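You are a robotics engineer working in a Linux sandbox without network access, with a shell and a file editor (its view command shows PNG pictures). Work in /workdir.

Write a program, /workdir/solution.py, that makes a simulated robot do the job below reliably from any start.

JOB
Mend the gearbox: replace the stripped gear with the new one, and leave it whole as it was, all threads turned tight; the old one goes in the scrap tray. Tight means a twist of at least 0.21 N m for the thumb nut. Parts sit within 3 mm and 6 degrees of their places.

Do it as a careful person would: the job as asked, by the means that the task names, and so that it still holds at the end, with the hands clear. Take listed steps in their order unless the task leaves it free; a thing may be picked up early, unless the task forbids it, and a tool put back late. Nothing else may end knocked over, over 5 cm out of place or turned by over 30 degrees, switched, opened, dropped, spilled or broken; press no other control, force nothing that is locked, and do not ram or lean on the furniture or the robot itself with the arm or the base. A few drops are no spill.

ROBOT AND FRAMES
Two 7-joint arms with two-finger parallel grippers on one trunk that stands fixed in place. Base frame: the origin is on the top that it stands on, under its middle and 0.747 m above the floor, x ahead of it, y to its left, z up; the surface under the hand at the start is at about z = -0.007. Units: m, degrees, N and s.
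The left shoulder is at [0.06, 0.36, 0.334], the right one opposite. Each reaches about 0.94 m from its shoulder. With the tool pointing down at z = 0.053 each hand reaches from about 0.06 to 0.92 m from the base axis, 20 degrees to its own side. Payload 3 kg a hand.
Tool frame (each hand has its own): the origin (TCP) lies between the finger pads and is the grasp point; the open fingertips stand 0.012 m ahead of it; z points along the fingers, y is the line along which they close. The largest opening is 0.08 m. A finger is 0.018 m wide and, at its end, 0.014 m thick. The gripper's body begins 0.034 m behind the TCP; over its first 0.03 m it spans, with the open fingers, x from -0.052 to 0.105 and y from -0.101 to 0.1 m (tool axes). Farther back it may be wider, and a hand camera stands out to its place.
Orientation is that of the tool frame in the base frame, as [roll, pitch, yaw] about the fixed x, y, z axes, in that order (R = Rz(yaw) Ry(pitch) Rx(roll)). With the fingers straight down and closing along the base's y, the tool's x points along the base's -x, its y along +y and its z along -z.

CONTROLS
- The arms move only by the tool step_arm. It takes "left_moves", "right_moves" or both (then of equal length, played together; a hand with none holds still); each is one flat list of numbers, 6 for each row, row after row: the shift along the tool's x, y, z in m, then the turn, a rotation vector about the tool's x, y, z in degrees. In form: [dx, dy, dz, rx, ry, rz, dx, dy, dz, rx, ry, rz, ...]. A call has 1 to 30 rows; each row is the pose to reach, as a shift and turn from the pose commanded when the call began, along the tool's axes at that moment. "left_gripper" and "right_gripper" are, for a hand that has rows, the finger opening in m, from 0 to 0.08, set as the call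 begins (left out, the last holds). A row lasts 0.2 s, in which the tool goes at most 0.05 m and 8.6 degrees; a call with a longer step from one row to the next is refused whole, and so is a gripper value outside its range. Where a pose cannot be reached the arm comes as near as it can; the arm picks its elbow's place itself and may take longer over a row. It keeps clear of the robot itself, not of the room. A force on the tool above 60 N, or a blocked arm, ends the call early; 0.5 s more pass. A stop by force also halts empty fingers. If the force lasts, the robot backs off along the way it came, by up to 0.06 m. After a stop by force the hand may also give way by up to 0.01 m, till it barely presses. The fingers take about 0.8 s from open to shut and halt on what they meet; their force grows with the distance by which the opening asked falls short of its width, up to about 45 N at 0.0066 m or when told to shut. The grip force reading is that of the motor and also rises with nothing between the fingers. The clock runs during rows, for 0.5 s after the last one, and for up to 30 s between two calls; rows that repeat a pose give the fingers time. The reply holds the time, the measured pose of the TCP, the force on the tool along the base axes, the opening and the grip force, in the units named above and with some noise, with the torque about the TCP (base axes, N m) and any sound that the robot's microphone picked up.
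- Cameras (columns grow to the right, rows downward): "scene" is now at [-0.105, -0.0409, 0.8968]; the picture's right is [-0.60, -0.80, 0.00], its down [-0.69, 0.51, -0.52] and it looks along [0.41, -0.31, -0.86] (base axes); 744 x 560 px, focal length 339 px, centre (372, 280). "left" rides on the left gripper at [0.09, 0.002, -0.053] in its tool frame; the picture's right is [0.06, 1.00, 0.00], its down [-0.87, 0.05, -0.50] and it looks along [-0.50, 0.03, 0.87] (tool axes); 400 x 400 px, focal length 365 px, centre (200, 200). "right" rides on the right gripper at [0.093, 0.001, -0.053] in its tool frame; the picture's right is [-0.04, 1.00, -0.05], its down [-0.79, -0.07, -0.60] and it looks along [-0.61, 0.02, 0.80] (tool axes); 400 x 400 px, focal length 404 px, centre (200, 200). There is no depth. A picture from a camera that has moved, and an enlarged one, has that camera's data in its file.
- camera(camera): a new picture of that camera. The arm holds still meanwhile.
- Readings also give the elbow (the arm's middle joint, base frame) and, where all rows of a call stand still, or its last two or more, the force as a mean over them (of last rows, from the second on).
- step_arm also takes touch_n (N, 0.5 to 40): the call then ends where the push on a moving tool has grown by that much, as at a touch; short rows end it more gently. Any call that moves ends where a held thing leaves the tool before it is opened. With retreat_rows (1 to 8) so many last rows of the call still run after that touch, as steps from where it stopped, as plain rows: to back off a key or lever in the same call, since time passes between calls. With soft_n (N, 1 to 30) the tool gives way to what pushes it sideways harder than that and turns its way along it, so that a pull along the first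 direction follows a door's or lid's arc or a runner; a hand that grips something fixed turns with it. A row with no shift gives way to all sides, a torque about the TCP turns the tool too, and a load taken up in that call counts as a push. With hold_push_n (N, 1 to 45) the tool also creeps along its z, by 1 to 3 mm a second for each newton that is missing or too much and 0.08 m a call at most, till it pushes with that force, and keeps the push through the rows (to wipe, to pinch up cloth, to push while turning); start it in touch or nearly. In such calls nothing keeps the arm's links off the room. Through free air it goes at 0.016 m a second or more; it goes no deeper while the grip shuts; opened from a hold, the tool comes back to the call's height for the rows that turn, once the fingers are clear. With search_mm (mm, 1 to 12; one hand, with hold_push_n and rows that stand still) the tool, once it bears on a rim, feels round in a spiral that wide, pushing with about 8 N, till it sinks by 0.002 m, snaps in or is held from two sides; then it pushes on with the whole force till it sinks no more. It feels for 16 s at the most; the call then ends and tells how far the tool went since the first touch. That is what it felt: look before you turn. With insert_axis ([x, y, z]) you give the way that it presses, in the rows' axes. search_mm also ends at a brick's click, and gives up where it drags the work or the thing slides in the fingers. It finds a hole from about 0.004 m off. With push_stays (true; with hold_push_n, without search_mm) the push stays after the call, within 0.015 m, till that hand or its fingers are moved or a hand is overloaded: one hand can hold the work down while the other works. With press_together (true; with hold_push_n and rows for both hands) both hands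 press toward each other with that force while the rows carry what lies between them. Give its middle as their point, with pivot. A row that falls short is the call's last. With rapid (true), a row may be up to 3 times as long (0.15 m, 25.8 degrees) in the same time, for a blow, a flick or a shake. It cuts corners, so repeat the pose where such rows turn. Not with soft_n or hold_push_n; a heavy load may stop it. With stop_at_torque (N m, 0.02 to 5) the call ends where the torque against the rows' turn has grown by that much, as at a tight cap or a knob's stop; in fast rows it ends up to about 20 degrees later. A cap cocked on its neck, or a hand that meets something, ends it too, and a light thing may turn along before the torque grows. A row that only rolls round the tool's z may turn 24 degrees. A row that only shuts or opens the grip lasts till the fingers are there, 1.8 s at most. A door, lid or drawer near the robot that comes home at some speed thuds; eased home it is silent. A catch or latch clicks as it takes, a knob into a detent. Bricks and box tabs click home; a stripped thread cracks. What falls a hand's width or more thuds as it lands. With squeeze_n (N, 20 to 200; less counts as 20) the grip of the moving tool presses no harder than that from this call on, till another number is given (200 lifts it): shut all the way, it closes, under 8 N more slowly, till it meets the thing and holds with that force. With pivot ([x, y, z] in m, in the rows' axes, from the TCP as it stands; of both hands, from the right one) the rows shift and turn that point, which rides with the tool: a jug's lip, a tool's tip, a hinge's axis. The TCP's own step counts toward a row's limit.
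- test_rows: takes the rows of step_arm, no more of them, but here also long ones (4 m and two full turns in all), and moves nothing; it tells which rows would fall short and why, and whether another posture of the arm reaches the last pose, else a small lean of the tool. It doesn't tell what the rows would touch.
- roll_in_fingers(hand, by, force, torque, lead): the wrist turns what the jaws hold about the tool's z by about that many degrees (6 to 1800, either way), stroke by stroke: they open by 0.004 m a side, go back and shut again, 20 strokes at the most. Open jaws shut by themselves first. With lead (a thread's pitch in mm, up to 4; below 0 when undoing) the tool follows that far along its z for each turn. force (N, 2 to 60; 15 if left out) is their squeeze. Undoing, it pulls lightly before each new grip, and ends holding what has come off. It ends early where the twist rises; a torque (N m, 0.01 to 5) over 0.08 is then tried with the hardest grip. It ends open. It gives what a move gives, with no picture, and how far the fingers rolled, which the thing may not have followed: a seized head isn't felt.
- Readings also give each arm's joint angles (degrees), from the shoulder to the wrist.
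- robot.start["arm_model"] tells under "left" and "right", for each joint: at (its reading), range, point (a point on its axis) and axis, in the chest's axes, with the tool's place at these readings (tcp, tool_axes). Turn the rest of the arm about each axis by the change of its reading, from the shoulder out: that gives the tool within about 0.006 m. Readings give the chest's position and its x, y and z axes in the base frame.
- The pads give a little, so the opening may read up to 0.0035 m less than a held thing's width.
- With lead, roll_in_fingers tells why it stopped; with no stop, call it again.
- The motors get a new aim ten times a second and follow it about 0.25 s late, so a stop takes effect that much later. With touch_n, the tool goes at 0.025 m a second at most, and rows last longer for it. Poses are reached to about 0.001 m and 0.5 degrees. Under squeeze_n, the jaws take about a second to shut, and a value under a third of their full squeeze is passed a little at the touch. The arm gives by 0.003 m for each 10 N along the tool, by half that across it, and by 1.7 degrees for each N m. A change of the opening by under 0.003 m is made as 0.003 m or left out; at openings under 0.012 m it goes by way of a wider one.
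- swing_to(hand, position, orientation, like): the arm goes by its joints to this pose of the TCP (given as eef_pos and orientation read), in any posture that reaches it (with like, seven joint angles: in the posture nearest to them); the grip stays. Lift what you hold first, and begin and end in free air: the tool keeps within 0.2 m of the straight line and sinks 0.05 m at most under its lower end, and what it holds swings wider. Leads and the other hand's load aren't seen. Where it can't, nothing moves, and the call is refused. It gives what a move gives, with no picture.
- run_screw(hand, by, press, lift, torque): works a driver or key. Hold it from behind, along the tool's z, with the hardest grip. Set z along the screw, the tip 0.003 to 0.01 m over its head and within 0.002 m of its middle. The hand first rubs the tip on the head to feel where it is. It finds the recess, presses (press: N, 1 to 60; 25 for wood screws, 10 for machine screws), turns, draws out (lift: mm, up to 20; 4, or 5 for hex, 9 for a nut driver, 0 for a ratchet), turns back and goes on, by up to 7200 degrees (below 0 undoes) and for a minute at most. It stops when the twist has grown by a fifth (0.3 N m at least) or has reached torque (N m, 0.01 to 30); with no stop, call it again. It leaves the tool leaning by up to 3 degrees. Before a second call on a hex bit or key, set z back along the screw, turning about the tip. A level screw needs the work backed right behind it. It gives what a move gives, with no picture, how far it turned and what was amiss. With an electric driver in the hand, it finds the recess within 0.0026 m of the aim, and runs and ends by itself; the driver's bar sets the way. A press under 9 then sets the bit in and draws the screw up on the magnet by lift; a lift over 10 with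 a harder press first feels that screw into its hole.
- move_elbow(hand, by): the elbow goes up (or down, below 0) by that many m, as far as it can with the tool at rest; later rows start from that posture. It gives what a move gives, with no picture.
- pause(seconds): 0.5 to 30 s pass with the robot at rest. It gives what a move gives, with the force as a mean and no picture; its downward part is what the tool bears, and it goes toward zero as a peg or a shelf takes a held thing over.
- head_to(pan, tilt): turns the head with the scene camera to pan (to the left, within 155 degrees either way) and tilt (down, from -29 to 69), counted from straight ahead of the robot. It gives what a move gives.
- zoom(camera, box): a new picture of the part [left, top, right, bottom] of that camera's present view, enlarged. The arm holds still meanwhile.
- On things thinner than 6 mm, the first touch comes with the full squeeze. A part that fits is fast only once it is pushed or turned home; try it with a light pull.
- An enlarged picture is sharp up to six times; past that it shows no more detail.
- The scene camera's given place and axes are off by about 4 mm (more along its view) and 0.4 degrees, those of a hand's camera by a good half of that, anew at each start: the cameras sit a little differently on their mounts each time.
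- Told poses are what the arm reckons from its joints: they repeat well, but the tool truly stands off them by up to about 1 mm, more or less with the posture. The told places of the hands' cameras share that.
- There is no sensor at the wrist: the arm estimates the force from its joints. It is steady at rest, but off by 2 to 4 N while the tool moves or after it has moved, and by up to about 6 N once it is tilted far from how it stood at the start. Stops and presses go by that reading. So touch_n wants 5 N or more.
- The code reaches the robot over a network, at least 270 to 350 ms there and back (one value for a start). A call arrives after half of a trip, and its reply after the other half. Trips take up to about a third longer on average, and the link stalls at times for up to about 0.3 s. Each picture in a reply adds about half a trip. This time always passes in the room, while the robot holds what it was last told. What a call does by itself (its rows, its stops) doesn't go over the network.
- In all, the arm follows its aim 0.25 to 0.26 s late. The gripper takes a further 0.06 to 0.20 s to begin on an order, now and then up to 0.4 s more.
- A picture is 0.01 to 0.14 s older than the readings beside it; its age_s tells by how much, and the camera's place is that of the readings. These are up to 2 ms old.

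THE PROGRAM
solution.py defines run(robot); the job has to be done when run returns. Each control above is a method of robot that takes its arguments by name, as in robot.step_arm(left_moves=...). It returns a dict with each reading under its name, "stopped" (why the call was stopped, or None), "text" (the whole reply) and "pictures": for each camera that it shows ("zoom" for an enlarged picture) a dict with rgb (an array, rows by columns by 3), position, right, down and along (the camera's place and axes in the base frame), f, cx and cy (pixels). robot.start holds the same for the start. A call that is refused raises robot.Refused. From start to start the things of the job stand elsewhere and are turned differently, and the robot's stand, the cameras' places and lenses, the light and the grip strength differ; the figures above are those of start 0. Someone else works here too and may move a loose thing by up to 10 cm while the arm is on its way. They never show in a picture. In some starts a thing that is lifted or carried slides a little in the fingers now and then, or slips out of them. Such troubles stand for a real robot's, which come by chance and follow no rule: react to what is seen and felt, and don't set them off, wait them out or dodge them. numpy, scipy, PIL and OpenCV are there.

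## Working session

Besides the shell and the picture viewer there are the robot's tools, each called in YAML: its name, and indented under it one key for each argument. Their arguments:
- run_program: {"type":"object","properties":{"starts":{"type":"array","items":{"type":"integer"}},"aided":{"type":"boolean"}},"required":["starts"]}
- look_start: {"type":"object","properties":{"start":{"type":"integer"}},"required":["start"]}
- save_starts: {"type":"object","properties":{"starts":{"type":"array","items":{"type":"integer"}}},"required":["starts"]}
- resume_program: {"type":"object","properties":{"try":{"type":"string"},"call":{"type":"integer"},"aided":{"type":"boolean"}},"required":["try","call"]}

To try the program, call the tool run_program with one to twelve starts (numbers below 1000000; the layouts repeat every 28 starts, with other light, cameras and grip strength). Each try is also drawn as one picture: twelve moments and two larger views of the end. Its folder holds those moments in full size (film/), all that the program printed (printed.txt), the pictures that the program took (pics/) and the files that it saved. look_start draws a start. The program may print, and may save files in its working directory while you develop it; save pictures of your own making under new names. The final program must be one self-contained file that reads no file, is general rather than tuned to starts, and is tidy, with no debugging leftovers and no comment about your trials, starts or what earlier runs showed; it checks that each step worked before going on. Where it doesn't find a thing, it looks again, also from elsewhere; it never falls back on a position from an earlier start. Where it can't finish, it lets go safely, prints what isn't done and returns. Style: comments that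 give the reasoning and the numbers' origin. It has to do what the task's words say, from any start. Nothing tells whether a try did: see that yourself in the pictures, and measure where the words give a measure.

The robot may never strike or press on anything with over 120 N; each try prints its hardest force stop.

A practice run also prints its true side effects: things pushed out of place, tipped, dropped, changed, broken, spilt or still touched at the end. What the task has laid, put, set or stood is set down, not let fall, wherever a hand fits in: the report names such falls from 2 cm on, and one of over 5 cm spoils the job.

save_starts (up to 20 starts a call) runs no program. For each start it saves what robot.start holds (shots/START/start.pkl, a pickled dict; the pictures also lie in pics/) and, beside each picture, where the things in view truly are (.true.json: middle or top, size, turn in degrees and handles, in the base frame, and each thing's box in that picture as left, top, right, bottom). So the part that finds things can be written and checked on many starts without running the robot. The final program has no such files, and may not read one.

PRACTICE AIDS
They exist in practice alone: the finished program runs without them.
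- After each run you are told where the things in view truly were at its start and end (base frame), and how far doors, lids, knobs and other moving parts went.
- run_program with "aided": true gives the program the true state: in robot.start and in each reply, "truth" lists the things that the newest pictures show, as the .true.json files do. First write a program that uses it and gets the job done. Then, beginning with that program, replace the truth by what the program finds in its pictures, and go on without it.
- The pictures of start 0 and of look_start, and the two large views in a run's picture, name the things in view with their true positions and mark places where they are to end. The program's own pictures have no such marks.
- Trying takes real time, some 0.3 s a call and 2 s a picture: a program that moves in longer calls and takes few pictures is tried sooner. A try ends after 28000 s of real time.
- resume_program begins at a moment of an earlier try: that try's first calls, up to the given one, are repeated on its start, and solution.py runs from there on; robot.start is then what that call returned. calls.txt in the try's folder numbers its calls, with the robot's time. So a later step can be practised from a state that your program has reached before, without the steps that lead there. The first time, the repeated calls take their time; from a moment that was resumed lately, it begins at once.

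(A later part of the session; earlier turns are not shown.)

```bash
cd /workdir && ls runs | tail -15 && cat s.sh tr.sh && wc src/*.py
```

```text
031_start70
031_start72
031_start73
032_start60
032_start61
032_start63
032_start68
032_start69
032_start70
032_start72
032_start73
032_start74
032_start75
032_start76
032_start77
#!/bin/bash
python3 sm.py "$@" | cut -c1-${W:-125} | sed -E 's/ t[0-9]+ / /; s/ yaw[-0-9.]+//; s/thumb //; s/confirm True/c/; s/ (putting|taking|fitting|leaving) [^:]*:/:/'
#!/bin/bash
# tr.sh run from to : trace and log lines
(awk -v a=$2 -v b=$3 '$1>=a && $1<=b && $3!="camera"' runs/$1/trace.txt | sed -E "s/step_arm //; s/'(right|left)_moves'://; s/'(right|left)_gripper'/g/; s/stopped in (row [0-9]+) \([a-z]+ hand\):/\1/; s/the force on the tool changed by as much as was asked/TOUCH/; s/; the commanded pose[^]]*//; s/\.0([],])/\1/g; s/([^0-9])0\.([0-9])/\1.\2/g; s/ \[\]$//" | cut -c1-260;  awk -v a=$2 -v b=$3 '$1>=a && $1<=b' runs/$1/log.txt | cut -c1-170) | sort -s -n -k1,1 | head -${4:-40}
    40    343   2797 src/dev.py
   524   3352  28041 src/hand.py
    49    450   3597 src/hooks.py
   839   4605  41512 src/job.py
   259   1340  11574 src/motion.py
    73    400   3223 src/parts.py
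   293   1717  13583 src/sight.py
   181   1183   9573 src/table.py
  2258  13390 113900 total
```

```bash
cd /workdir && cat src/motion.py
```

```text
UP = np.array([0.0, 0.0, 1.0])


class Trouble(Exception):
    """A step could not be done."""


class OutOfReach(Trouble):
    """The arm fell short of a pose."""


def wrap(angle, period=360.0):
    return (angle + period / 2) % period - period / 2


def unit(angle):
    return np.stack([np.cos(np.radians(angle)), np.sin(np.radians(angle))], axis=-1)


def bearing(v):
    return np.degrees(np.arctan2(v[1], v[0]))


def length(v):
    return np.linalg.norm(v, axis=-1)


def turn(axes, angles):
    return Rotation.from_euler(axes, angles, degrees=True).as_matrix()


def at(xy, z):
    return np.array([xy[0], xy[1], z])


def tool_axes(heading, tilt=0.0):
    """Fingers down, the camera's side toward `heading`. A tilt about the line on which
    the jaws close swings the fingertips that way too, and raises the camera."""
    (c, s), (ct, st) = unit(heading), unit(tilt)
    return np.array([[c * ct, s, c * st], [s * ct, -c, s * st], [st, 0.0, -ct]])


def between(start, end, step, sweep):
    """Poses from one to the other, at most `step` metres and `sweep` degrees apart."""
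    spin = Rotation.from_matrix(start[1].T @ end[1]).as_rotvec()
    n = int(max(length(end[0] - start[0]) / step, np.degrees(length(spin)) / sweep)) + 1
    return [(start[0] + (end[0] - start[0]) * s, start[1] @ Rotation.from_rotvec(spin * s).as_matrix())
            for s in np.arange(1, n + 1) / n]


# ---------------------------------------------------------------- the arms

class Arm:
    """One arm, worked like a crane: its links stay near the upright plane through the
    shoulder. `roll` is the hand's turn against that plane, anticlockwise from above and
    0 with the camera toward the shoulder."""

    # Shoulder to wrist: 0.212 m with the elbow at its stop and 0.72 m stretched. Close
    # to either the arm throws its elbow to the side.
    STRETCH = (0.232, 0.69)

    def __init__(self, robot, side, readings):
        self.robot, self.side, self.readings = robot, side, readings
        self.model = model = robot.start["arm_model"][side]
        joints = np.array(model["point"])
        self.shoulder = joints[0] + robot.start["chest position"]
        self.inward = -np.sign(self.shoulder[1])
        self.sense = np.sign(model["axis"][0][2])  # the left arm's joints count the other way
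        wrist = np.array(model["tcp"]) - joints[5]
        self.hand_length = abs(wrist @ model["axis"][6])
        self.wrist_offset = np.sqrt(wrist @ wrist - self.hand_length ** 2)
        self.mid_roll = -self.sense * np.mean(model["range"][6])
        self.roll_span = np.ptp(model["range"][6]) / 2 - 25  # the elbow's place uses up some
        self.aim_p, self.aim_R = self.p, self.R
        camera = robot.start["pictures"][side]
        self.eye = self.R.T @ (camera["position"] - self.p)
        # The fingers fill the foot of the picture, so the camera aims a little high.
        self.gaze = self.R.T @ (np.array(camera["along"]) - 0.1 * np.array(camera["down"]))
        self.mount = np.zeros(6)

    def reading(self, name):
        return np.array(self.readings[f"{self.side}_{name}"])

    @property
    def p(self):
        return self.reading("eef_pos")

    @property
    def R(self):
        return turn("xyz", self.reading("orientation"))

    @property
    def opening(self):
        return float(self.reading("opening"))

    def azimuth(self, p):
        return bearing(p[:2] - self.shoulder[:2])

    def radius(self, p):
        return length(p[:2] - self.shoulder[:2])

    def place(self, azimuth, radius, z):
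        return at(self.shoulder[:2] + radius * unit(azimuth), z)

    def roll_for(self, p, heading):
        return self.mid_roll + wrap(heading - 180 - self.azimuth(p) - self.mid_roll)

    def heading_for(self, p, roll):
        return self.azimuth(p) + 180 + roll

    def stance(self):
        """The commanded pose as place, heading and tilt."""
        x = self.aim_R[:, 0]
        return self.aim_p.copy(), bearing(x), np.degrees(np.arcsin(x[2]))

    def wrist(self, p, R):
        """The wrist stands off the tool's axis on the side of the elbow, which is some
        0.3 m over the shoulder."""
        top = p - self.hand_length * R[:, 2]
        side = R[:, :2] @ (R[:, :2].T @ (self.shoulder + 0.3 * UP - top))
        return top + self.wrist_offset * side / length(side)

    def too_near(self, p, R):
        return self.radius(self.wrist(p, R)) < self.STRETCH[0]

    def reaches(self, p, R):
        return (not self.too_near(p, R) and length(self.wrist(p, R) - self.shoulder) < self.STRETCH[1]
                and abs(self.roll_for(p, bearing(R[:, 0])) - self.mid_roll) < self.roll_span)

    def play(self, poses, grip=None, **options):
        """Runs through these base-frame poses, a row each; tells why it stopped, if it did."""
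        while poses:
            rows = []
            for p, R in poses[:30]:
                spin = Rotation.from_matrix(self.aim_R.T @ R).as_rotvec(degrees=True)
                if rows and length(spin - rows[-1][3:]) > 90:
                    break  # rotation vectors jump at half a turn
                rows.append(np.r_[self.aim_R.T @ (p - self.aim_p), spin])
            order = {f"{self.side}_moves": np.round(np.ravel(rows), 6).tolist()}
            if grip is not None:
                order[f"{self.side}_gripper"] = float(min(grip, 0.08))
            reply = self.robot.step_arm(**order, **options)
            self.readings.update(reply)
            self.aim_p, self.aim_R = poses[len(rows) - 1]
            if reply["stopped"] or "hold_push_n" in options:
                self.resync(1.0)
            if reply["stopped"]:
                return reply["stopped"]
            poses, grip = poses[len(rows):], None
        return None

    def resync(self, share=0.5):
        """Rows count from the commanded pose, which isn't told. In free air the measured
        pose scatters about it, so my reckoning of it is drawn part way there."""
        self.aim_p = self.aim_p + share * (self.p - self.aim_p)
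        off = Rotation.from_matrix(self.aim_R.T @ self.R).as_rotvec()
        self.aim_R = self.aim_R @ Rotation.from_rotvec(share * off).as_matrix()

    def line(self, p, R=None, step=0.03, grip=None, **options):
        """A straight move at `step` metres a row."""
        end = (p, self.aim_R if R is None else R)
        return self.play(between((self.aim_p, self.aim_R), end, step, 8), grip, **options)

    def jaws(self, opening, **options):
        self.play([(self.aim_p, self.aim_R)], opening, **options)

    def spin(self, angle, step=22.5, grip=None, z=None, **options):
        """Works the jaws, then goes to height z, then rolls anticlockwise by angle."""
        poses = [] if grip is None else [(self.aim_p, self.aim_R)]
        p = self.aim_p
        if z is not None:
            p = at(p, z)
            poses.append((p, self.aim_R))
        angle *= 0.99999  # so that half a turn fits into one call
        n = int(np.ceil(abs(angle) / step))
        poses += [(p, self.aim_R @ turn("z", -angle * i / n)) for i in range(1, n + 1)]
        return self.play(poses, grip, **options)

    def arc(self, start, end):
        """Poses from one stance to another, swinging round the shoulder and bulging
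        outward where the arm would have to fold too far."""
        a, b = [np.array([self.azimuth(p), self.radius(p), p[2], self.roll_for(p, heading), tilt])
                for p, heading, tilt in (start, end)]
        d = b - a
        way = length([np.radians(d[0]) * max(a[1], b[1]), d[1], d[2]])
        n = int(max(way / 0.025, np.hypot(d[0] + d[3], d[4]) / 7.5)) + 1
        poses = [(start[0], tool_axes(*start[1:]))]
        for azimuth, radius, z, roll, tilt in a + np.outer(np.arange(1, n) / n, d):
            R = tool_axes(azimuth + 180 + roll, tilt)
            while self.too_near(self.place(azimuth, radius, z), R):
                radius += 0.003
            poses.append((self.place(azimuth, radius, z), R))
        return poses + [(end[0], tool_axes(*end[1:]))]

    def follow(self, poses, grip=None, step=0.045):
        """A move through free air, which has to arrive."""
        path = [(self.aim_p, self.aim_R)]
        for pose in poses:
            path += between(path[-1], pose, step, 8.3)
        stopped = self.play(path[1:], grip)
        short = length(self.p - path[-1][0]) > 0.005 or abs(self.R - path[-1][1]).max() > 0.05
        self.resync(1.0 if short else 0.5)
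        if stopped:
            raise Trouble(f"the {self.side} arm was {stopped}")
        if short:
            raise OutOfReach(f"the {self.side} arm fell short of its place")

    def swing(self, p, R, like):
        self.readings.update(self.robot.swing_to(
            hand=self.side, position=p.tolist(), like=[float(angle) for angle in like],
            orientation=Rotation.from_matrix(R).as_euler("xyz", degrees=True).tolist()))
        self.aim_p, self.aim_R = p, R
        if self.readings["stopped"]:
            self.resync(1.0)

    def tuck(self, azimuth):
        """Stands the arm up, elbow in the crane's plane, the hand high over all on the table."""
        self.line(at(self.aim_p, max(self.aim_p[2], 0.40)), step=0.04)
        self.swing(self.place(azimuth, 0.32, 0.56), tool_axes(azimuth + 180),
                   [self.sense * azimuth, -30, 0, 120, 0, 90, 0])

    def unwind(self):
        """A wrist that has gone round the wrong way would soon be at its stop."""
        if abs(self.reading("joint angles")[4]) > 125:
            self.tuck(self.azimuth(self.p))

    def rates(self, joints):
        """How the tool shifts and turns with each joint, in this posture."""
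        points, axes = np.array([*self.model["point"], self.model["tcp"]]), np.array(self.model["axis"], float)
        for i, angle in enumerate(joints - self.model["at"]):
            R = Rotation.from_rotvec(axes[i] * angle, degrees=True).as_matrix()
            points[i + 1:] = (points[i + 1:] - points[i]) @ R.T + points[i]
            axes[i + 1:] = axes[i + 1:] @ R.T
        return np.c_[np.cross(axes, points[-1] - points[:-1]), axes].T

    def awkwardness(self, joints):
        """Chiefly the joints' travel for a shift of the tool, in radians to the metre. It is
        5 or 6 in a good posture; from about 11 on, the arm may shudder against a hard thing."""
        to_stops = abs(joints - np.transpose(self.model["range"])).min(axis=0)
        return (np.linalg.norm(np.linalg.pinv(self.rates(joints))[:, :3], 2)
                + abs(joints[2]) / 25 + np.maximum(3 - to_stops / 2, 0).sum())

    def ease(self):
        """Left to itself the arm wanders into awkward postures. This takes it to the best one
        nearby, the tool at rest, in stages of 32 degrees, in which the tool strays by 1 mm."""
        now, (low, high) = self.reading("joint angles"), np.transpose(self.model["range"])
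        best, stages = self.awkwardness(now) - 1, []
        for way in np.outer((1, -1), np.linalg.svd(self.rates(now))[2][-1]):
            path = [now]
            while len(path) < 36 and np.all((path[-1] + 4 * way > low) & (path[-1] + 4 * way < high)):
                path.append(path[-1] + 4 * way)
                idle = np.linalg.svd(self.rates(path[-1]))[2][-1]  # the joints' move that leaves the tool alone
                way = idle * np.sign(idle @ way)
                if (cost := self.awkwardness(path[-1])) < best:
                    best, stages = cost, path[:0:-8][::-1]
        with suppress(self.robot.Refused):
            for like in stages:
                self.swing(self.aim_p, self.aim_R, like)
```

```bash
cd /workdir && cat src/hand.py
```

```text
# ---------------------------------------------------------------- finding and handling things

def hand_points(opening):
    """Points on the hand, in the tool frame: fingers, body, camera and the wrist above."""
    fingers = [[x, side * (opening / 2 + y), z] for side in (-1, 1) for x in (-0.009, 0.009)
               for y, z in ((0, 0.012), (0.014, 0.012), (0.018, -0.008), (0.028, -0.025))]
    body = [[x, y, -0.034] for x in np.linspace(-0.052, 0.035, 7) for y in np.linspace(-0.101, 0.101, 15)]
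    camera = [[x, y, z] for x, z in ((0.05, -0.034), (0.07, -0.034), (0.09, -0.034), (0.105, -0.034), (0.125, -0.07))
              for y in (-0.025, 0, 0.025)]
    return np.r_[fingers, body, camera, level(oblong(0.04, 0.101), -0.09), level(circle(0.08), -0.13)]


OPEN_HAND = hand_points(0.05)
FOOTPRINT = Shape(0.01).mark(oblong(0.095, 0.047), 0).edges[:, 0]


class Thing:
    """A thing of the job: its drawing, its outline and height, and the turn after which
    it looks the same."""

    rests = {0: 180}

    def __init__(self, name, shape, outline, height, period):
        self.name, self.shape, self.height, self.period = name, shape, height, period
        self.corners = np.r_[level(outline, 0), level(outline, height)]
        self.radius = length(outline).max()
        self.pose = None
        self.fell = False  # so that it may lie any way up

    def hull(self, pose=None):
        return (pose or self.pose).to_base(self.corners)

    def bottom(self, pose):
        return pose.to_base(self.shape.edges[:, 0])[:, 2].min()


class Part(Thing):
    """A part of the gearbox, with its seat (x, z) there. The jaws take it where it is
    `width` across, with the fingertips `foot` above its underside. `rests` gives each lean at
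    which it can lie, with the most that it may lean when let go so as to end that way."""

    def __init__(self, *looks, seat, width, foot, rests, fitted=True):
        super().__init__(*looks)
        self.seat, self.width, self.foot, self.rests, self.fitted = seat, width, foot, rests, fitted
        self.slack = 0.0  # how far a nut is up its thread
        self.flats = None  # how the flats of a nut that bears stand to the gearbox
        self.tight = False

    def best_rest(self, axis, tilt):
        """The most upright way to leave it, with its axis thus in the tool frame of a hand
        now at this tilt, and the tilt for that. Beyond the tilts tried here, the camera or
        the hand's back would be on the table long before the part."""
        tilts = np.r_[tilt, np.arange(-25, 55 if self.shape is NUT else 66)]
        leans = np.degrees(np.arccos(np.clip(unit(tilts) @ [-axis[2], axis[0]], -1, 1)))
        rest = min(rest for rest, most in self.rests.items() if leans.min() <= most)
        return rest, tilts[np.argmin(np.maximum(abs(leans - rest), 1.5))]


Hold = namedtuple("Hold", "p R")  # a held part's place and axes in the tool frame


class Handler:
    """Knows where things are, and moves one hand among them."""

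    TILTS = (0, 10, -10, 15, 20, -20, 25, 30, 35, 40, 45, 50, 55, 60)
    ALL_TILTS = sorted(range(-45, 66, 5), key=abs)
    CARRY = 0.032  # over the table: clear of a part or tray that someone has moved
    SURE = 0.36  # a drawing's likeness on its thing is 0.45 or more, on anything else about 0.2

    def __init__(self, robot):
        self.robot = robot
        readings = dict(robot.start)
        self.arms = [Arm(robot, side, readings) for side in ("right", "left")]
        self.table = Table()
        self.box = Thing("gearbox", WHOLE, oblong(0.095, 0.045), HOUSING_TOP, 360)
        self.tray = Thing("tray", TRAY, oblong(0.055, 0.055), TRAY_RIM, 90)
        self.nuts = [Part("thumb nut", NUT, circle(0.015, 0, 12), 0.016, 30, seat=(x, NUT_SEAT), width=0.029,
                          foot=0.0045, rests={0: 28, 38: 70, 90: 108, 180: 180}) for x in (-STUD_X, STUD_X)]
        self.bridge = Part("bridge", BRIDGE, oblong(0.09, 0.013), 0.012, 360,
                           seat=(0, BRIDGE_SEAT), width=0.026, foot=0.002, rests={0: 180, 180: 0})
        self.old_gear, self.new_gear = [
            Part(name, GEAR, circle(0.0275, 0, 12), 0.022, TOOTH, seat=(SHAFT_X, GEAR_SEAT), width=0.02,
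                 foot=0.011, rests={0: 70, 90: 0, 142: 143, 180: 180}, fitted=fitted)
            for name, fitted in (("stripped gear", True), ("new gear", False))]
        self.parts = [*self.nuts, self.bridge, self.old_gear, self.new_gear]
        self.held = self.held_width = self.hold = self.hold_seen = None
        self.unreached = []
        self.leeway = dict(z=0.005)  # in what a picture tells, until the camera's mount is measured

    # ---- room to move

    def loose_things(self):
        things = [self.tray, self.box] + [part for part in self.parts if not part.fitted and part is not self.held]
        return [thing for thing in things if thing.pose]

    def heights(self, *ignored, bold=False):
        """A map of the height that the hand has to stay above. A bold one takes the small
        things on the table for sheets of paper, and leaves it to the touch to tell;
        any other also keeps room for the gearbox's parts that are yet to be fitted."""
        heights = self.table.heights(self.arms, 0.0 if bold else 0.05)
        for arm in self.arms:
            if arm is not self.arm:
                heights[length(self.table.cells - arm.shoulder[:2]) < 0.16] = 0.4  # its shoulder
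        for thing in self.loose_things():
            if thing not in ignored:
                hulls = [thing.hull()]
                if thing is self.box:
                    hulls += [thing.pose.to_base(top) for top in self.works(bold)]
                for hull in hulls:
                    under = self.table.patch(hull, 0.001)
                    heights[under] = np.maximum(heights[under], hull[:, 2].max())
                if thing is self.tray:
                    floor = thing.pose.to_base(level(oblong(0.043, 0.043), TRAY_FLOOR))
                    heights[self.table.patch(floor)] = floor[0, 2]
        return heights

    def works(self, as_it_is):
        """The tops of the gears, of the bridge or the shafts, and of the nuts or the studs."""
        bridge, *nuts = [part.fitted or not as_it_is for part in (self.bridge, *self.nuts)]
        return [level(oblong(0.05, 0.027), 0.055), level(oblong(0.091, 0.015 if bridge else 0.007), 0.083),
                *(level(circle(0.016 if nut else 0.005, x), 0.098) for nut, x in zip(nuts, (-STUD_X, STUD_X)))]

    def moving_points(self, opening=None):
        points = hand_points(opening or self.arm.opening)
        if self.held:
            load = self.held.pose.size * np.r_[self.held.corners, self.held.shape.edges[::4, 0]]
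            points = np.r_[points, load @ self.hold.R.T + self.hold.p]
        return points

    def overlap(self, heights, points, p, R):
        """By how much the hand would have to rise to be clear."""
        points = np.r_[points @ R.T + p, self.arm.wrist(p, R) + 0.075 * BALL]
        return np.max(heights[self.table.index(points)] - points[:, 2])

    def allows(self, heights, points, p, heading, tilt, gap=0.0):
        R = tool_axes(heading, tilt)
        return (self.arm.reaches(p, R) and self.overlap(heights, points, p, R) <= -gap
                and not any(length(p - q) < 0.05 and np.trace(R.T @ Q) > 2.95 for q, Q in self.unreached))

    def headings(self, p):
        return [self.arm.heading_for(p, roll) for roll in sorted(range(-180, 180, 15), key=abs)]

    def go(self, p, heading, tilt, grip=None):
        """Takes the hand to a stance, 2 cm over whatever is in the way. A load is thus
        carried low, and gently."""
        arm, heights = self.arm, self.heights()
        points = self.moving_points(max(grip or 0, arm.opening))
        start = arm.stance()
        poses = arm.arc(start, (p, heading, tilt))
        if length((p - start[0])[:2]) > 0.01 or abs(wrap(heading - start[1])) + abs(tilt - start[2]) > 10:
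            needed = [q[2] + self.overlap(heights, points, q, R) + 0.02 for q, R in poses]
            floors = [min(start[0][2], p[2]) if self.held else q[2] for q, _ in poses]
            levels = np.maximum(ndimage.maximum_filter1d(needed, 3), floors)
            poses = [(at(q, z), R) for (q, R), z in zip(poses, levels)] + poses[-1:]
        try:
            arm.follow(poses, grip, 0.026 if self.held else 0.045)
        except Trouble:
            self.check_grip()
            self.unreached.append(poses[-1])
            arm.ease()
            raise
        self.check_grip()
        arm.ease()
        self.check_grip()

    def rise(self, by):
        self.arm.line(self.arm.aim_p + by * UP, step=0.015)
        self.arm.resync()

    # ---- looking

    def picture(self, of_load=False):
        arm = self.arm
        reply = self.robot.camera(camera=arm.side)
        arm.readings.update(reply)
        view = View(reply["pictures"][arm.side], arm.R, arm.mount)
        cover_fingers(view, arm)
        if self.held and not of_load:
            view.cover(self.held.hull(self.held_pose(self.hold)))
        return view

    def viewpoint(self, point, distance, heading, tilt):
        return point - tool_axes(heading, tilt) @ (self.arm.eye + distance * self.arm.gaze), heading, tilt

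    def look_at(self, point, distance, headings=None, tilts=(0, 20, 35, 50)):
        """A picture of the point from the first stance that the arm can take, or None."""
        if not self.held:
            self.arm.unwind()
        heights, points = self.heights(), self.moving_points(0.08)
        stances = (self.viewpoint(point, scale * distance, heading, tilt)
                   for scale, tilt, heading in product((1, 1.3), tilts, headings or self.headings(point)))
        for stance in islice((stance for stance in stances if self.allows(heights, points, *stance, gap=0.015)), 3):
            with suppress(OutOfReach):
                self.go(*stance, grip=None if self.held else 0.08)
                return self.picture()
        return None

    def floors(self, thing, spots):
        """The heights at which a thing may have come to rest, each with its share of the spots."""
        def within(base, half_x, half_y):
            x, y, _ = abs((level(spots, 0) - base.pose.p) @ base.pose.R).T
            return (x < half_x) & (y < half_y)

        if thing not in self.parts:
            return [(self.table.z, spots)]
        box, tray = self.box, self.tray
        on_box, in_tray = within(box, 0.095, 0.045), within(tray, 0.045, 0.045)
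        return [(self.table.z, spots[~on_box & ~in_tray]),
                (tray.pose.on(0, TRAY_FLOOR).z, spots[in_tray]),
                (box.pose.on(0, HOUSING_TOP).z, spots[on_box & ~within(box, 0.095, 0.012)]),
                (box.pose.on(0, GEAR_SEAT + 0.01).z, spots[within(box, 0.06, 0.035)]),
                (box.pose.on(0, NUT_SEAT).z, spots[within(box, 0.095, 0.018)])]

    def ways_to_lie(self, thing, floor):
        """For each of a thing's leans, its poses on a floor at this height."""
        for lean in thing.rests:
            pose = thing.pose._replace(z=0.0, pitch=0.0, roll=lean)
            yaws = {NUT: (0, 15), GEAR: np.arange(4) * TOOTH / 4, TRAY: range(0, 90, 3)}.get(thing.shape, range(-90, 90, 3))
            yield turned(pose._replace(z=floor - thing.bottom(pose)), range(0, 360, 12) if lean % 180 else yaws)

    def seek(self, thing, view, centre, reach):
        """The poses in which this view may show a thing, the likeliest first, each with its likeness."""
        self.table.cover_leaflets(view)
        step = max(1.8 / view.zoom(centre), thing.radius / 25)
        spots = grid(centre, reach, step)
        spots = spots[self.table.top[self.table.index(spots)]]
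        for other in self.parts:
            if other is not thing and other is not self.held and other.shape is thing.shape:
                view.cover(other.hull(self.seat(other) if other.fitted else other.pose))
        kinds = thing.shape is GEAR and self.table.colours(view)
        judge, small = strict_likeness if thing in self.parts else likeness, thing.shape in (NUT, GEAR)
        found = []
        for floor, spots in self.floors(thing, spots):
            if kinds and len(spots):
                white = share(kinds["pale"], view, spots, 0.012, floor + 0.015) > 0.4
                spots = spots[white == (thing is self.new_gear)]  # the stripped one is brown
            for poses in self.ways_to_lie(thing, floor) if len(spots) else ():
                for _, guess in search(thing.shape, poses, spots, step, view, 4 if floor == self.table.z else 2, small):
                    found.append(best_fit(thing.shape, [guess], [view], doubts(0.004, 8, **self.leeway),
                                          max(step, 0.002), judge))
        return sorted(found, reverse=True)

    def refine(self, thing, view):
        """Puts a thing's pose right if the view shows it close to where it is thought to be."""
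        pose, step = thing.pose, max(0.001, thing.radius / 30)
        yaws = {NUT: (0, 10, 20), GEAR: np.arange(4) * TOOTH / 4}.get(thing.shape, (-6, -3, 0, 3, 6))
        # The parts share the gearbox's size, which is measured; the tray has its own.
        sizes, leeway = ((0.94, 1.0, 1.06), dict(size=0.03)) if thing is self.tray else ((pose.size,), self.leeway)
        guesses = [pose] + [guess for size in sizes for _, guess in search(
            thing.shape, turned(pose._replace(size=size), yaws), grid(pose.xy, 0.018, step), step, view, 2)]
        score, pose = best_fit(thing.shape, guesses, [view], doubts(0.004, 8, **leeway), max(step, 0.002))
        # In the hand's shadow few edges show; they will do if they are just where they were.
        seen = score > self.SURE or score > 0.75 * self.SURE and length(pose.p - thing.pose.p) < 0.002
        if seen:
            thing.pose = pose
        return seen

    def find(self, thing):
        """Looks closely where a thing was; failing that, ever farther around."""
        near = 0.13 + 1.1 * thing.radius
        last = thing.pose
        centre = at(last.xy, self.table.z)
        view = not thing.fell and self.look_at(last.on(0, thing.height).p, near)
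        if view and self.refine(thing, view):
            return
        around = [centre + at(distance * unit(angle), 0) for distance, count in ((0.13, 5), (0.3, 9))
                  for angle in np.arange(count) * 360 / count]
        low = self.table.top & (self.table.heights(self.arms) < self.table.z + 0.1)
        hints = []
        for point in [centre] + [point for point in around if point[0] > 0.05 and low[self.table.index(point)]]:
            view = self.look_at(point, 0.3, tilts=(25, 35, 50, 0))
            if view:
                hints += [(score, pose, view) for score, pose in self.seek(thing, view, point, 0.22)]
                if self.follow_up(thing, hints, self.SURE, near):
                    return
        if not self.follow_up(thing, hints, self.SURE / 2, near):  # brass on wood shows faintly from afar
            raise Trouble(f"the {thing.name} is nowhere to be seen")

    def follow_up(self, thing, hints, least, distance):
        """Looks closer at the best hints that score at least so much, and strikes them off."""
        last = thing.pose
        for _ in range(6):
            score, thing.pose, view = max(hints, key=lambda hint: hint[0], default=(0, last, None))
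            if score < least:
                break
            hints[:] = [hint for hint in hints if length(hint[1].xy - thing.pose.xy) > 0.025]
            if self.confirm(thing, view, distance):
                thing.fell = False
                return True
        thing.pose = last
        return False

    def confirm(self, thing, first, distance):
        """Checks a find from close by; a part from two sides, which also tells how it lies."""
        point = thing.pose.on(0, thing.height / 2).p
        second = self.look_at(point, distance)
        if second is None or thing not in self.parts:
            return second and self.refine(thing, second)
        aside = [heading for heading in self.headings(point) if abs(wrap(heading - self.arm.stance()[1])) > 70]
        close = [view for view in (second, self.look_at(point, distance, aside)) if view]
        guesses = [thing.pose] + [pose for view in close for _, pose in self.seek(thing, view, point, 0.03)[:5]]
        if thing is self.bridge:
            guesses = [twin for pose in guesses for twin in turned(pose, (0, 180))]
        views = [first] + close
        score, pose = best_fit(thing.shape, guesses, views, doubts(0.004, 8), 0.003)
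        # Or else it leans on something.
        guesses += [guess.moved(guess.p + rise * UP, pitch=pitch) for guess in (thing.pose, pose)
                    for rise in (0.005, 0.015) for pitch in (-12, -6, 0, 6, 12)]
        propped = best_fit(thing.shape, guesses, views, doubts(0.004, 8, z=0.005, pitch=10, roll=10), 0.004)
        if propped[0] > score + 0.07:
            pose = propped[1]
        if strict_likeness(thing.shape, pose, views) < self.SURE:
            return False
        thing.pose = fit(thing.shape, pose, close, doubts(0.002, 5), 0.002)
        return True

    def look_round(self, *left_out):
        """Finds the loose things anew: a falling part, or someone else, may have moved them."""
        for thing in self.loose_things():
            if thing not in left_out:
                self.find(thing)

    # ---- holding

    def seat(self, part):
        return self.box.pose.on(*part.seat)

    def by_rim(self, part, pose):
        """Whether it is a gear that lies so that its hub can't be taken."""
        return part.shape is GEAR and pose.lean >= 45

    def grip_point(self, part, pose, tilt):
        """The TCP's place, such that the fingertips' lowest corner is at the part's `foot`:
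        6 mm under the middle of what they grip."""
        middle = pose.on(0, 0.004 if self.by_rim(part, pose) else part.foot + 0.006).p
        tips = np.abs(unit(tilt)) @ [0.012, 0.009]
        return at(middle, max(middle[2] - 0.006 * pose.size, part.bottom(pose) + 0.002) + tips)

    def grip_width(self, part):
        return part.pose.size * (2 * part.radius if self.by_rim(part, part.pose) else part.width)

    def grip_opening(self, part, bold=False):
        return self.grip_width(part) + (0.006 if bold else 0.012)

    def grasp(self, part, tilts=TILTS, bold=False):
        """A stance that takes a loose part with room for the hand, or None: the least tilted one
        of those from which it can be left nearest to upright."""
        pose, shifts = part.pose, (0,)
        heights, points = self.heights(part, bold=bold), hand_points(self.grip_opening(part, bold))
        headings = self.headings(pose.p)
        if part is self.bridge:
            headings = sorted((pose.yaw, pose.yaw + 180), key=lambda heading: abs(wrap(heading - headings[0])))
            shifts = (0, -0.025, 0.025, -0.05, 0.05, -0.075, 0.075) if bold else shifts
        elif 12 < pose.lean < 160:  # the jaws should close along a level line of its rim
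            askew = (0, 12, -12, 25, -25, 40, -40) if bold else (0,)
            headings = [bearing(pose.R[:, 2]) + end + angle for angle in askew for end in (0, 180)]
        ways = product(shifts, self.ALL_TILTS if bold or pose.lean > 12 else tilts, headings)
        if pose.lean > 12:
            def merit(way):
                axis = pose.R[:, 2] @ tool_axes(way[2], way[1])
                return abs(axis[1]) > 0.15, part.best_rest(axis, way[1])[0]
            ways = sorted(ways, key=merit)
        for shift, tilt, heading in ways:
            stance = self.grip_point(part, pose.on(shift, 0), tilt), heading, tilt
            if self.allows(heights, points, *stance):
                return stance
        return None

    def reach_down(self, p):
        """The last few centimetres, stopping if the fingers land on something."""
        if self.arm.line(p, step=0.0035, touch_n=9):
            high = self.arm.p[2] - p[2]
            self.rise(0.002)
            if high > 0.003:
                raise Trouble("the fingers met something on the way down")

    def close_on(self, part):
        self.arm.jaws(0)
        if abs(self.arm.opening - self.grip_width(part)) > 0.005:
            raise Trouble(f"the jaws did not close on the {part.name}")

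    def hold_of(self, pose):
        return Hold(self.arm.R.T @ (pose.p - self.arm.p), self.arm.R.T @ pose.R)

    def held_pose(self, hold):
        return self.held.pose.moved(self.arm.p + self.arm.R @ hold.p).with_axes(self.arm.R @ hold.R)

    def take_hold(self, part):
        """Notes how a part sits in the shut jaws, which have centred it between them."""
        p, R = self.hold_of(part.pose)
        self.held, self.hold, self.held_width = part, Hold(p * [1, 0, 1], R), self.arm.opening
        pose = self.held_pose(self.hold)
        guesses = turned(pose, (0,) if part is self.bridge else np.arange(3) * part.period / 3)
        self.hold_seen = self.hold_of(best_fit(
            part.shape, guesses, [self.picture(of_load=True)], doubts(0.001, 4, z=0.001), 0.002)[1])

    def follow_slide(self, view):
        """Sees whether the part has slid in the fingers. Only the change from the last look
        counts, so that the errors of so flat a view drop out. A slide straight down is the
        likeliest change; any other has to fit clearly better."""
        shape, before = self.held.shape, self.hold_seen
        pose = self.held_pose(before)
        sunk = [pose.moved(pose.p - drop * UP) for drop in np.arange(-0.002, 0.011, 0.002)]
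        tipped = [self.held_pose(Hold(turn("y", pitch) @ before.p + [x, 0, z], turn("y", pitch) @ before.R))
                  for x, z in [(0, 0), *circle(0.004, 0, 4)] for pitch in (0, -10, 10)]
        best = likeness(shape, pose, [view])
        for guesses, doubt, margin in ((sunk, dict(z=0.003), 0.02),
                                       (tipped, doubts(0.003, 5, z=0.003, pitch=6, roll=6), 0.12)):
            score, seen = best_fit(shape, guesses, [view], doubt, 0.002)
            if score > max(best + margin, 0.8 * self.SURE):
                best, pose = score, seen
        now = self.hold_seen = self.hold_of(pose)
        self.hold = Hold(self.hold.p + now.p - before.p, now.R @ before.R.T @ self.hold.R)

    def check_grip(self):
        if self.held and (self.arm.opening < self.held_width - 0.006
                          or "left the tool" in (self.arm.readings["stopped"] or "")):
            part, self.held = self.held, None
            part.pose, part.fell = part.pose.moved(at(self.arm.p, self.table.z), pitch=0.0, roll=0.0), True
            raise Trouble(f"the {part.name} slipped out of the fingers")

    def level_tilt(self):
        """The hand's tilt at which the held part is level."""
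        tilt = bearing([-self.hold.R[2, 2], self.hold.R[0, 2]])
        return 0.0 if abs(tilt) < 1.5 else wrap(tilt - 60) + 60

    def stance_for(self, p, heading, tilt):
        """The stance that has the held part at p."""
        return p - tool_axes(heading, tilt) @ self.hold.p, heading, tilt

    def pick(self, part, tilts=TILTS):
        """Takes up a loose part, with a last look from just above it."""
        for _ in range(3):
            self.find(part)
            if part is self.bridge and part.pose.lean > 45:
                part.fell = True
                raise Trouble("the bridge lies on its back, and the hand can't turn it over")
            roomy = self.grasp(part, tilts) or self.grasp(part)
            stance = roomy or self.grasp(part, bold=True)
            if stance is None:
                raise Trouble(f"there is no room to take the {part.name}")
            (p, heading, tilt), before = stance, part.pose
            self.go(p + 0.045 * UP, heading, tilt, grip=self.grip_opening(part, not roomy))
            if self.refine(part, self.picture()):
                p = part.pose.p + part.pose.R @ before.R.T @ (p - before.p)
                self.arm.line(p + (0.025 if roomy else 0.045) * UP, step=0.01)
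                self.unreached.append((p, self.arm.aim_R))  # not to be tried again, unless it works
                self.reach_down(p)
                self.unreached.pop()
                self.close_on(part)
                self.take_hold(part)
                self.rise(self.CARRY)
                return self.check_grip()
        raise Trouble(f"the {part.name} does not stay where it is seen")

    def set_down(self, p, heading, tilt, drop=0.0):
        """Lowers the held part till it bears, and lets go. False if it bore too early."""
        self.go(p + self.CARRY * UP, heading, tilt)
        # The arm is heavy: only at a crawl does it land softly.
        heights = np.r_[np.arange(self.CARRY - 0.003, 0.008, -0.003), np.arange(0.008, 0 if drop else -0.006, -0.0014)]
        self.arm.play([(p + height * UP, self.arm.aim_R) for height in heights], touch_n=6)
        self.check_grip()
        if self.arm.p[2] > p[2] + 0.01:
            self.rise(0.02)
            self.check_grip()
            return False
        self.let_go()
        return True

    def let_go(self):
        part, pose = self.held, self.held_pose(self.hold)
        self.arm.jaws(self.held_width + 0.012)
        part.pose, part.fell = pose._replace(z=self.table.z, pitch=0.0, roll=0.0), pose.lean > 20
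        self.held = None
        self.rise(0.04)

    def park(self, taken=False):
        """Sets the held part on the nearest bare spot where an upright hand can take it again."""
        part, arm, table = self.held, self.arm, self.table
        self.follow_slide(self.picture(of_load=True))
        tilt = part.best_rest(self.hold.R[:, 2], arm.stance()[2])[1]
        for _ in range(3):
            heights, points = self.heights(), hand_points(self.held_width + 0.03)
            room = ndimage.distance_transform_edt(table.top & ~(taken | (heights > table.z))) * table.CELL
            spots = table.cells[::3, ::3][room[::3, ::3] > 0.04]
            cost = length(spots - arm.p[:2]) + 5 * np.maximum(0.085 - room[table.index(spots)], 0)
            for spot in spots[np.argsort(cost)]:
                stance = 0.33 < arm.radius(spot) < 0.68 and self.parking_stance(spot, tilt, heights, points, room)
                if stance:
                    break
            else:
                break
            if self.set_down(*stance):
                return
            table.bare &= length(table.cells - spot) > part.radius
        raise Trouble(f"there is no room to lay the {part.name} down")

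    def parking_stance(self, spot, tilt, heights, points, room):
        load = self.moving_points()[len(points):]
        for heading in sorted(self.headings(spot), key=lambda heading: abs(wrap(heading - self.arm.stance()[1]))):
            R = tool_axes(heading, tilt)
            p = at(spot, self.table.z - (load @ R[2]).min())
            # Steeply tilted, the hand's back is down before the part is.
            drop = max(self.table.z + 0.001 - p[2] - (points @ R[2]).min(), 0) if abs(tilt) > 20 else 0.0
            if (room[self.table.index(load @ R.T + p)].min() > 0.025
                    and abs(self.arm.roll_for(p, heading) - self.arm.mid_roll) < 110
                    and self.allows(heights, points, p + (drop + 0.003) * UP, heading, tilt)
                    and self.allows(heights, points, at(p, self.table.z + 0.014), heading, 0)):
                return p + drop * UP, heading, tilt, drop
        return None

    def pick_upright(self, part):
        """Ends with the part level in an upright hand. One that had to be taken askew or
        by its end, or lies on its edge or its back, goes by way of a free spot."""
        for _ in range(7):
            if self.held is not part:
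                self.pick(part)
            if abs(self.level_tilt()) < 8 and part.pose.lean < 6 and abs(self.hold.p[0]) < 0.015:
                return
            self.park()
        raise Trouble(f"the {part.name} can't be set upright")
```

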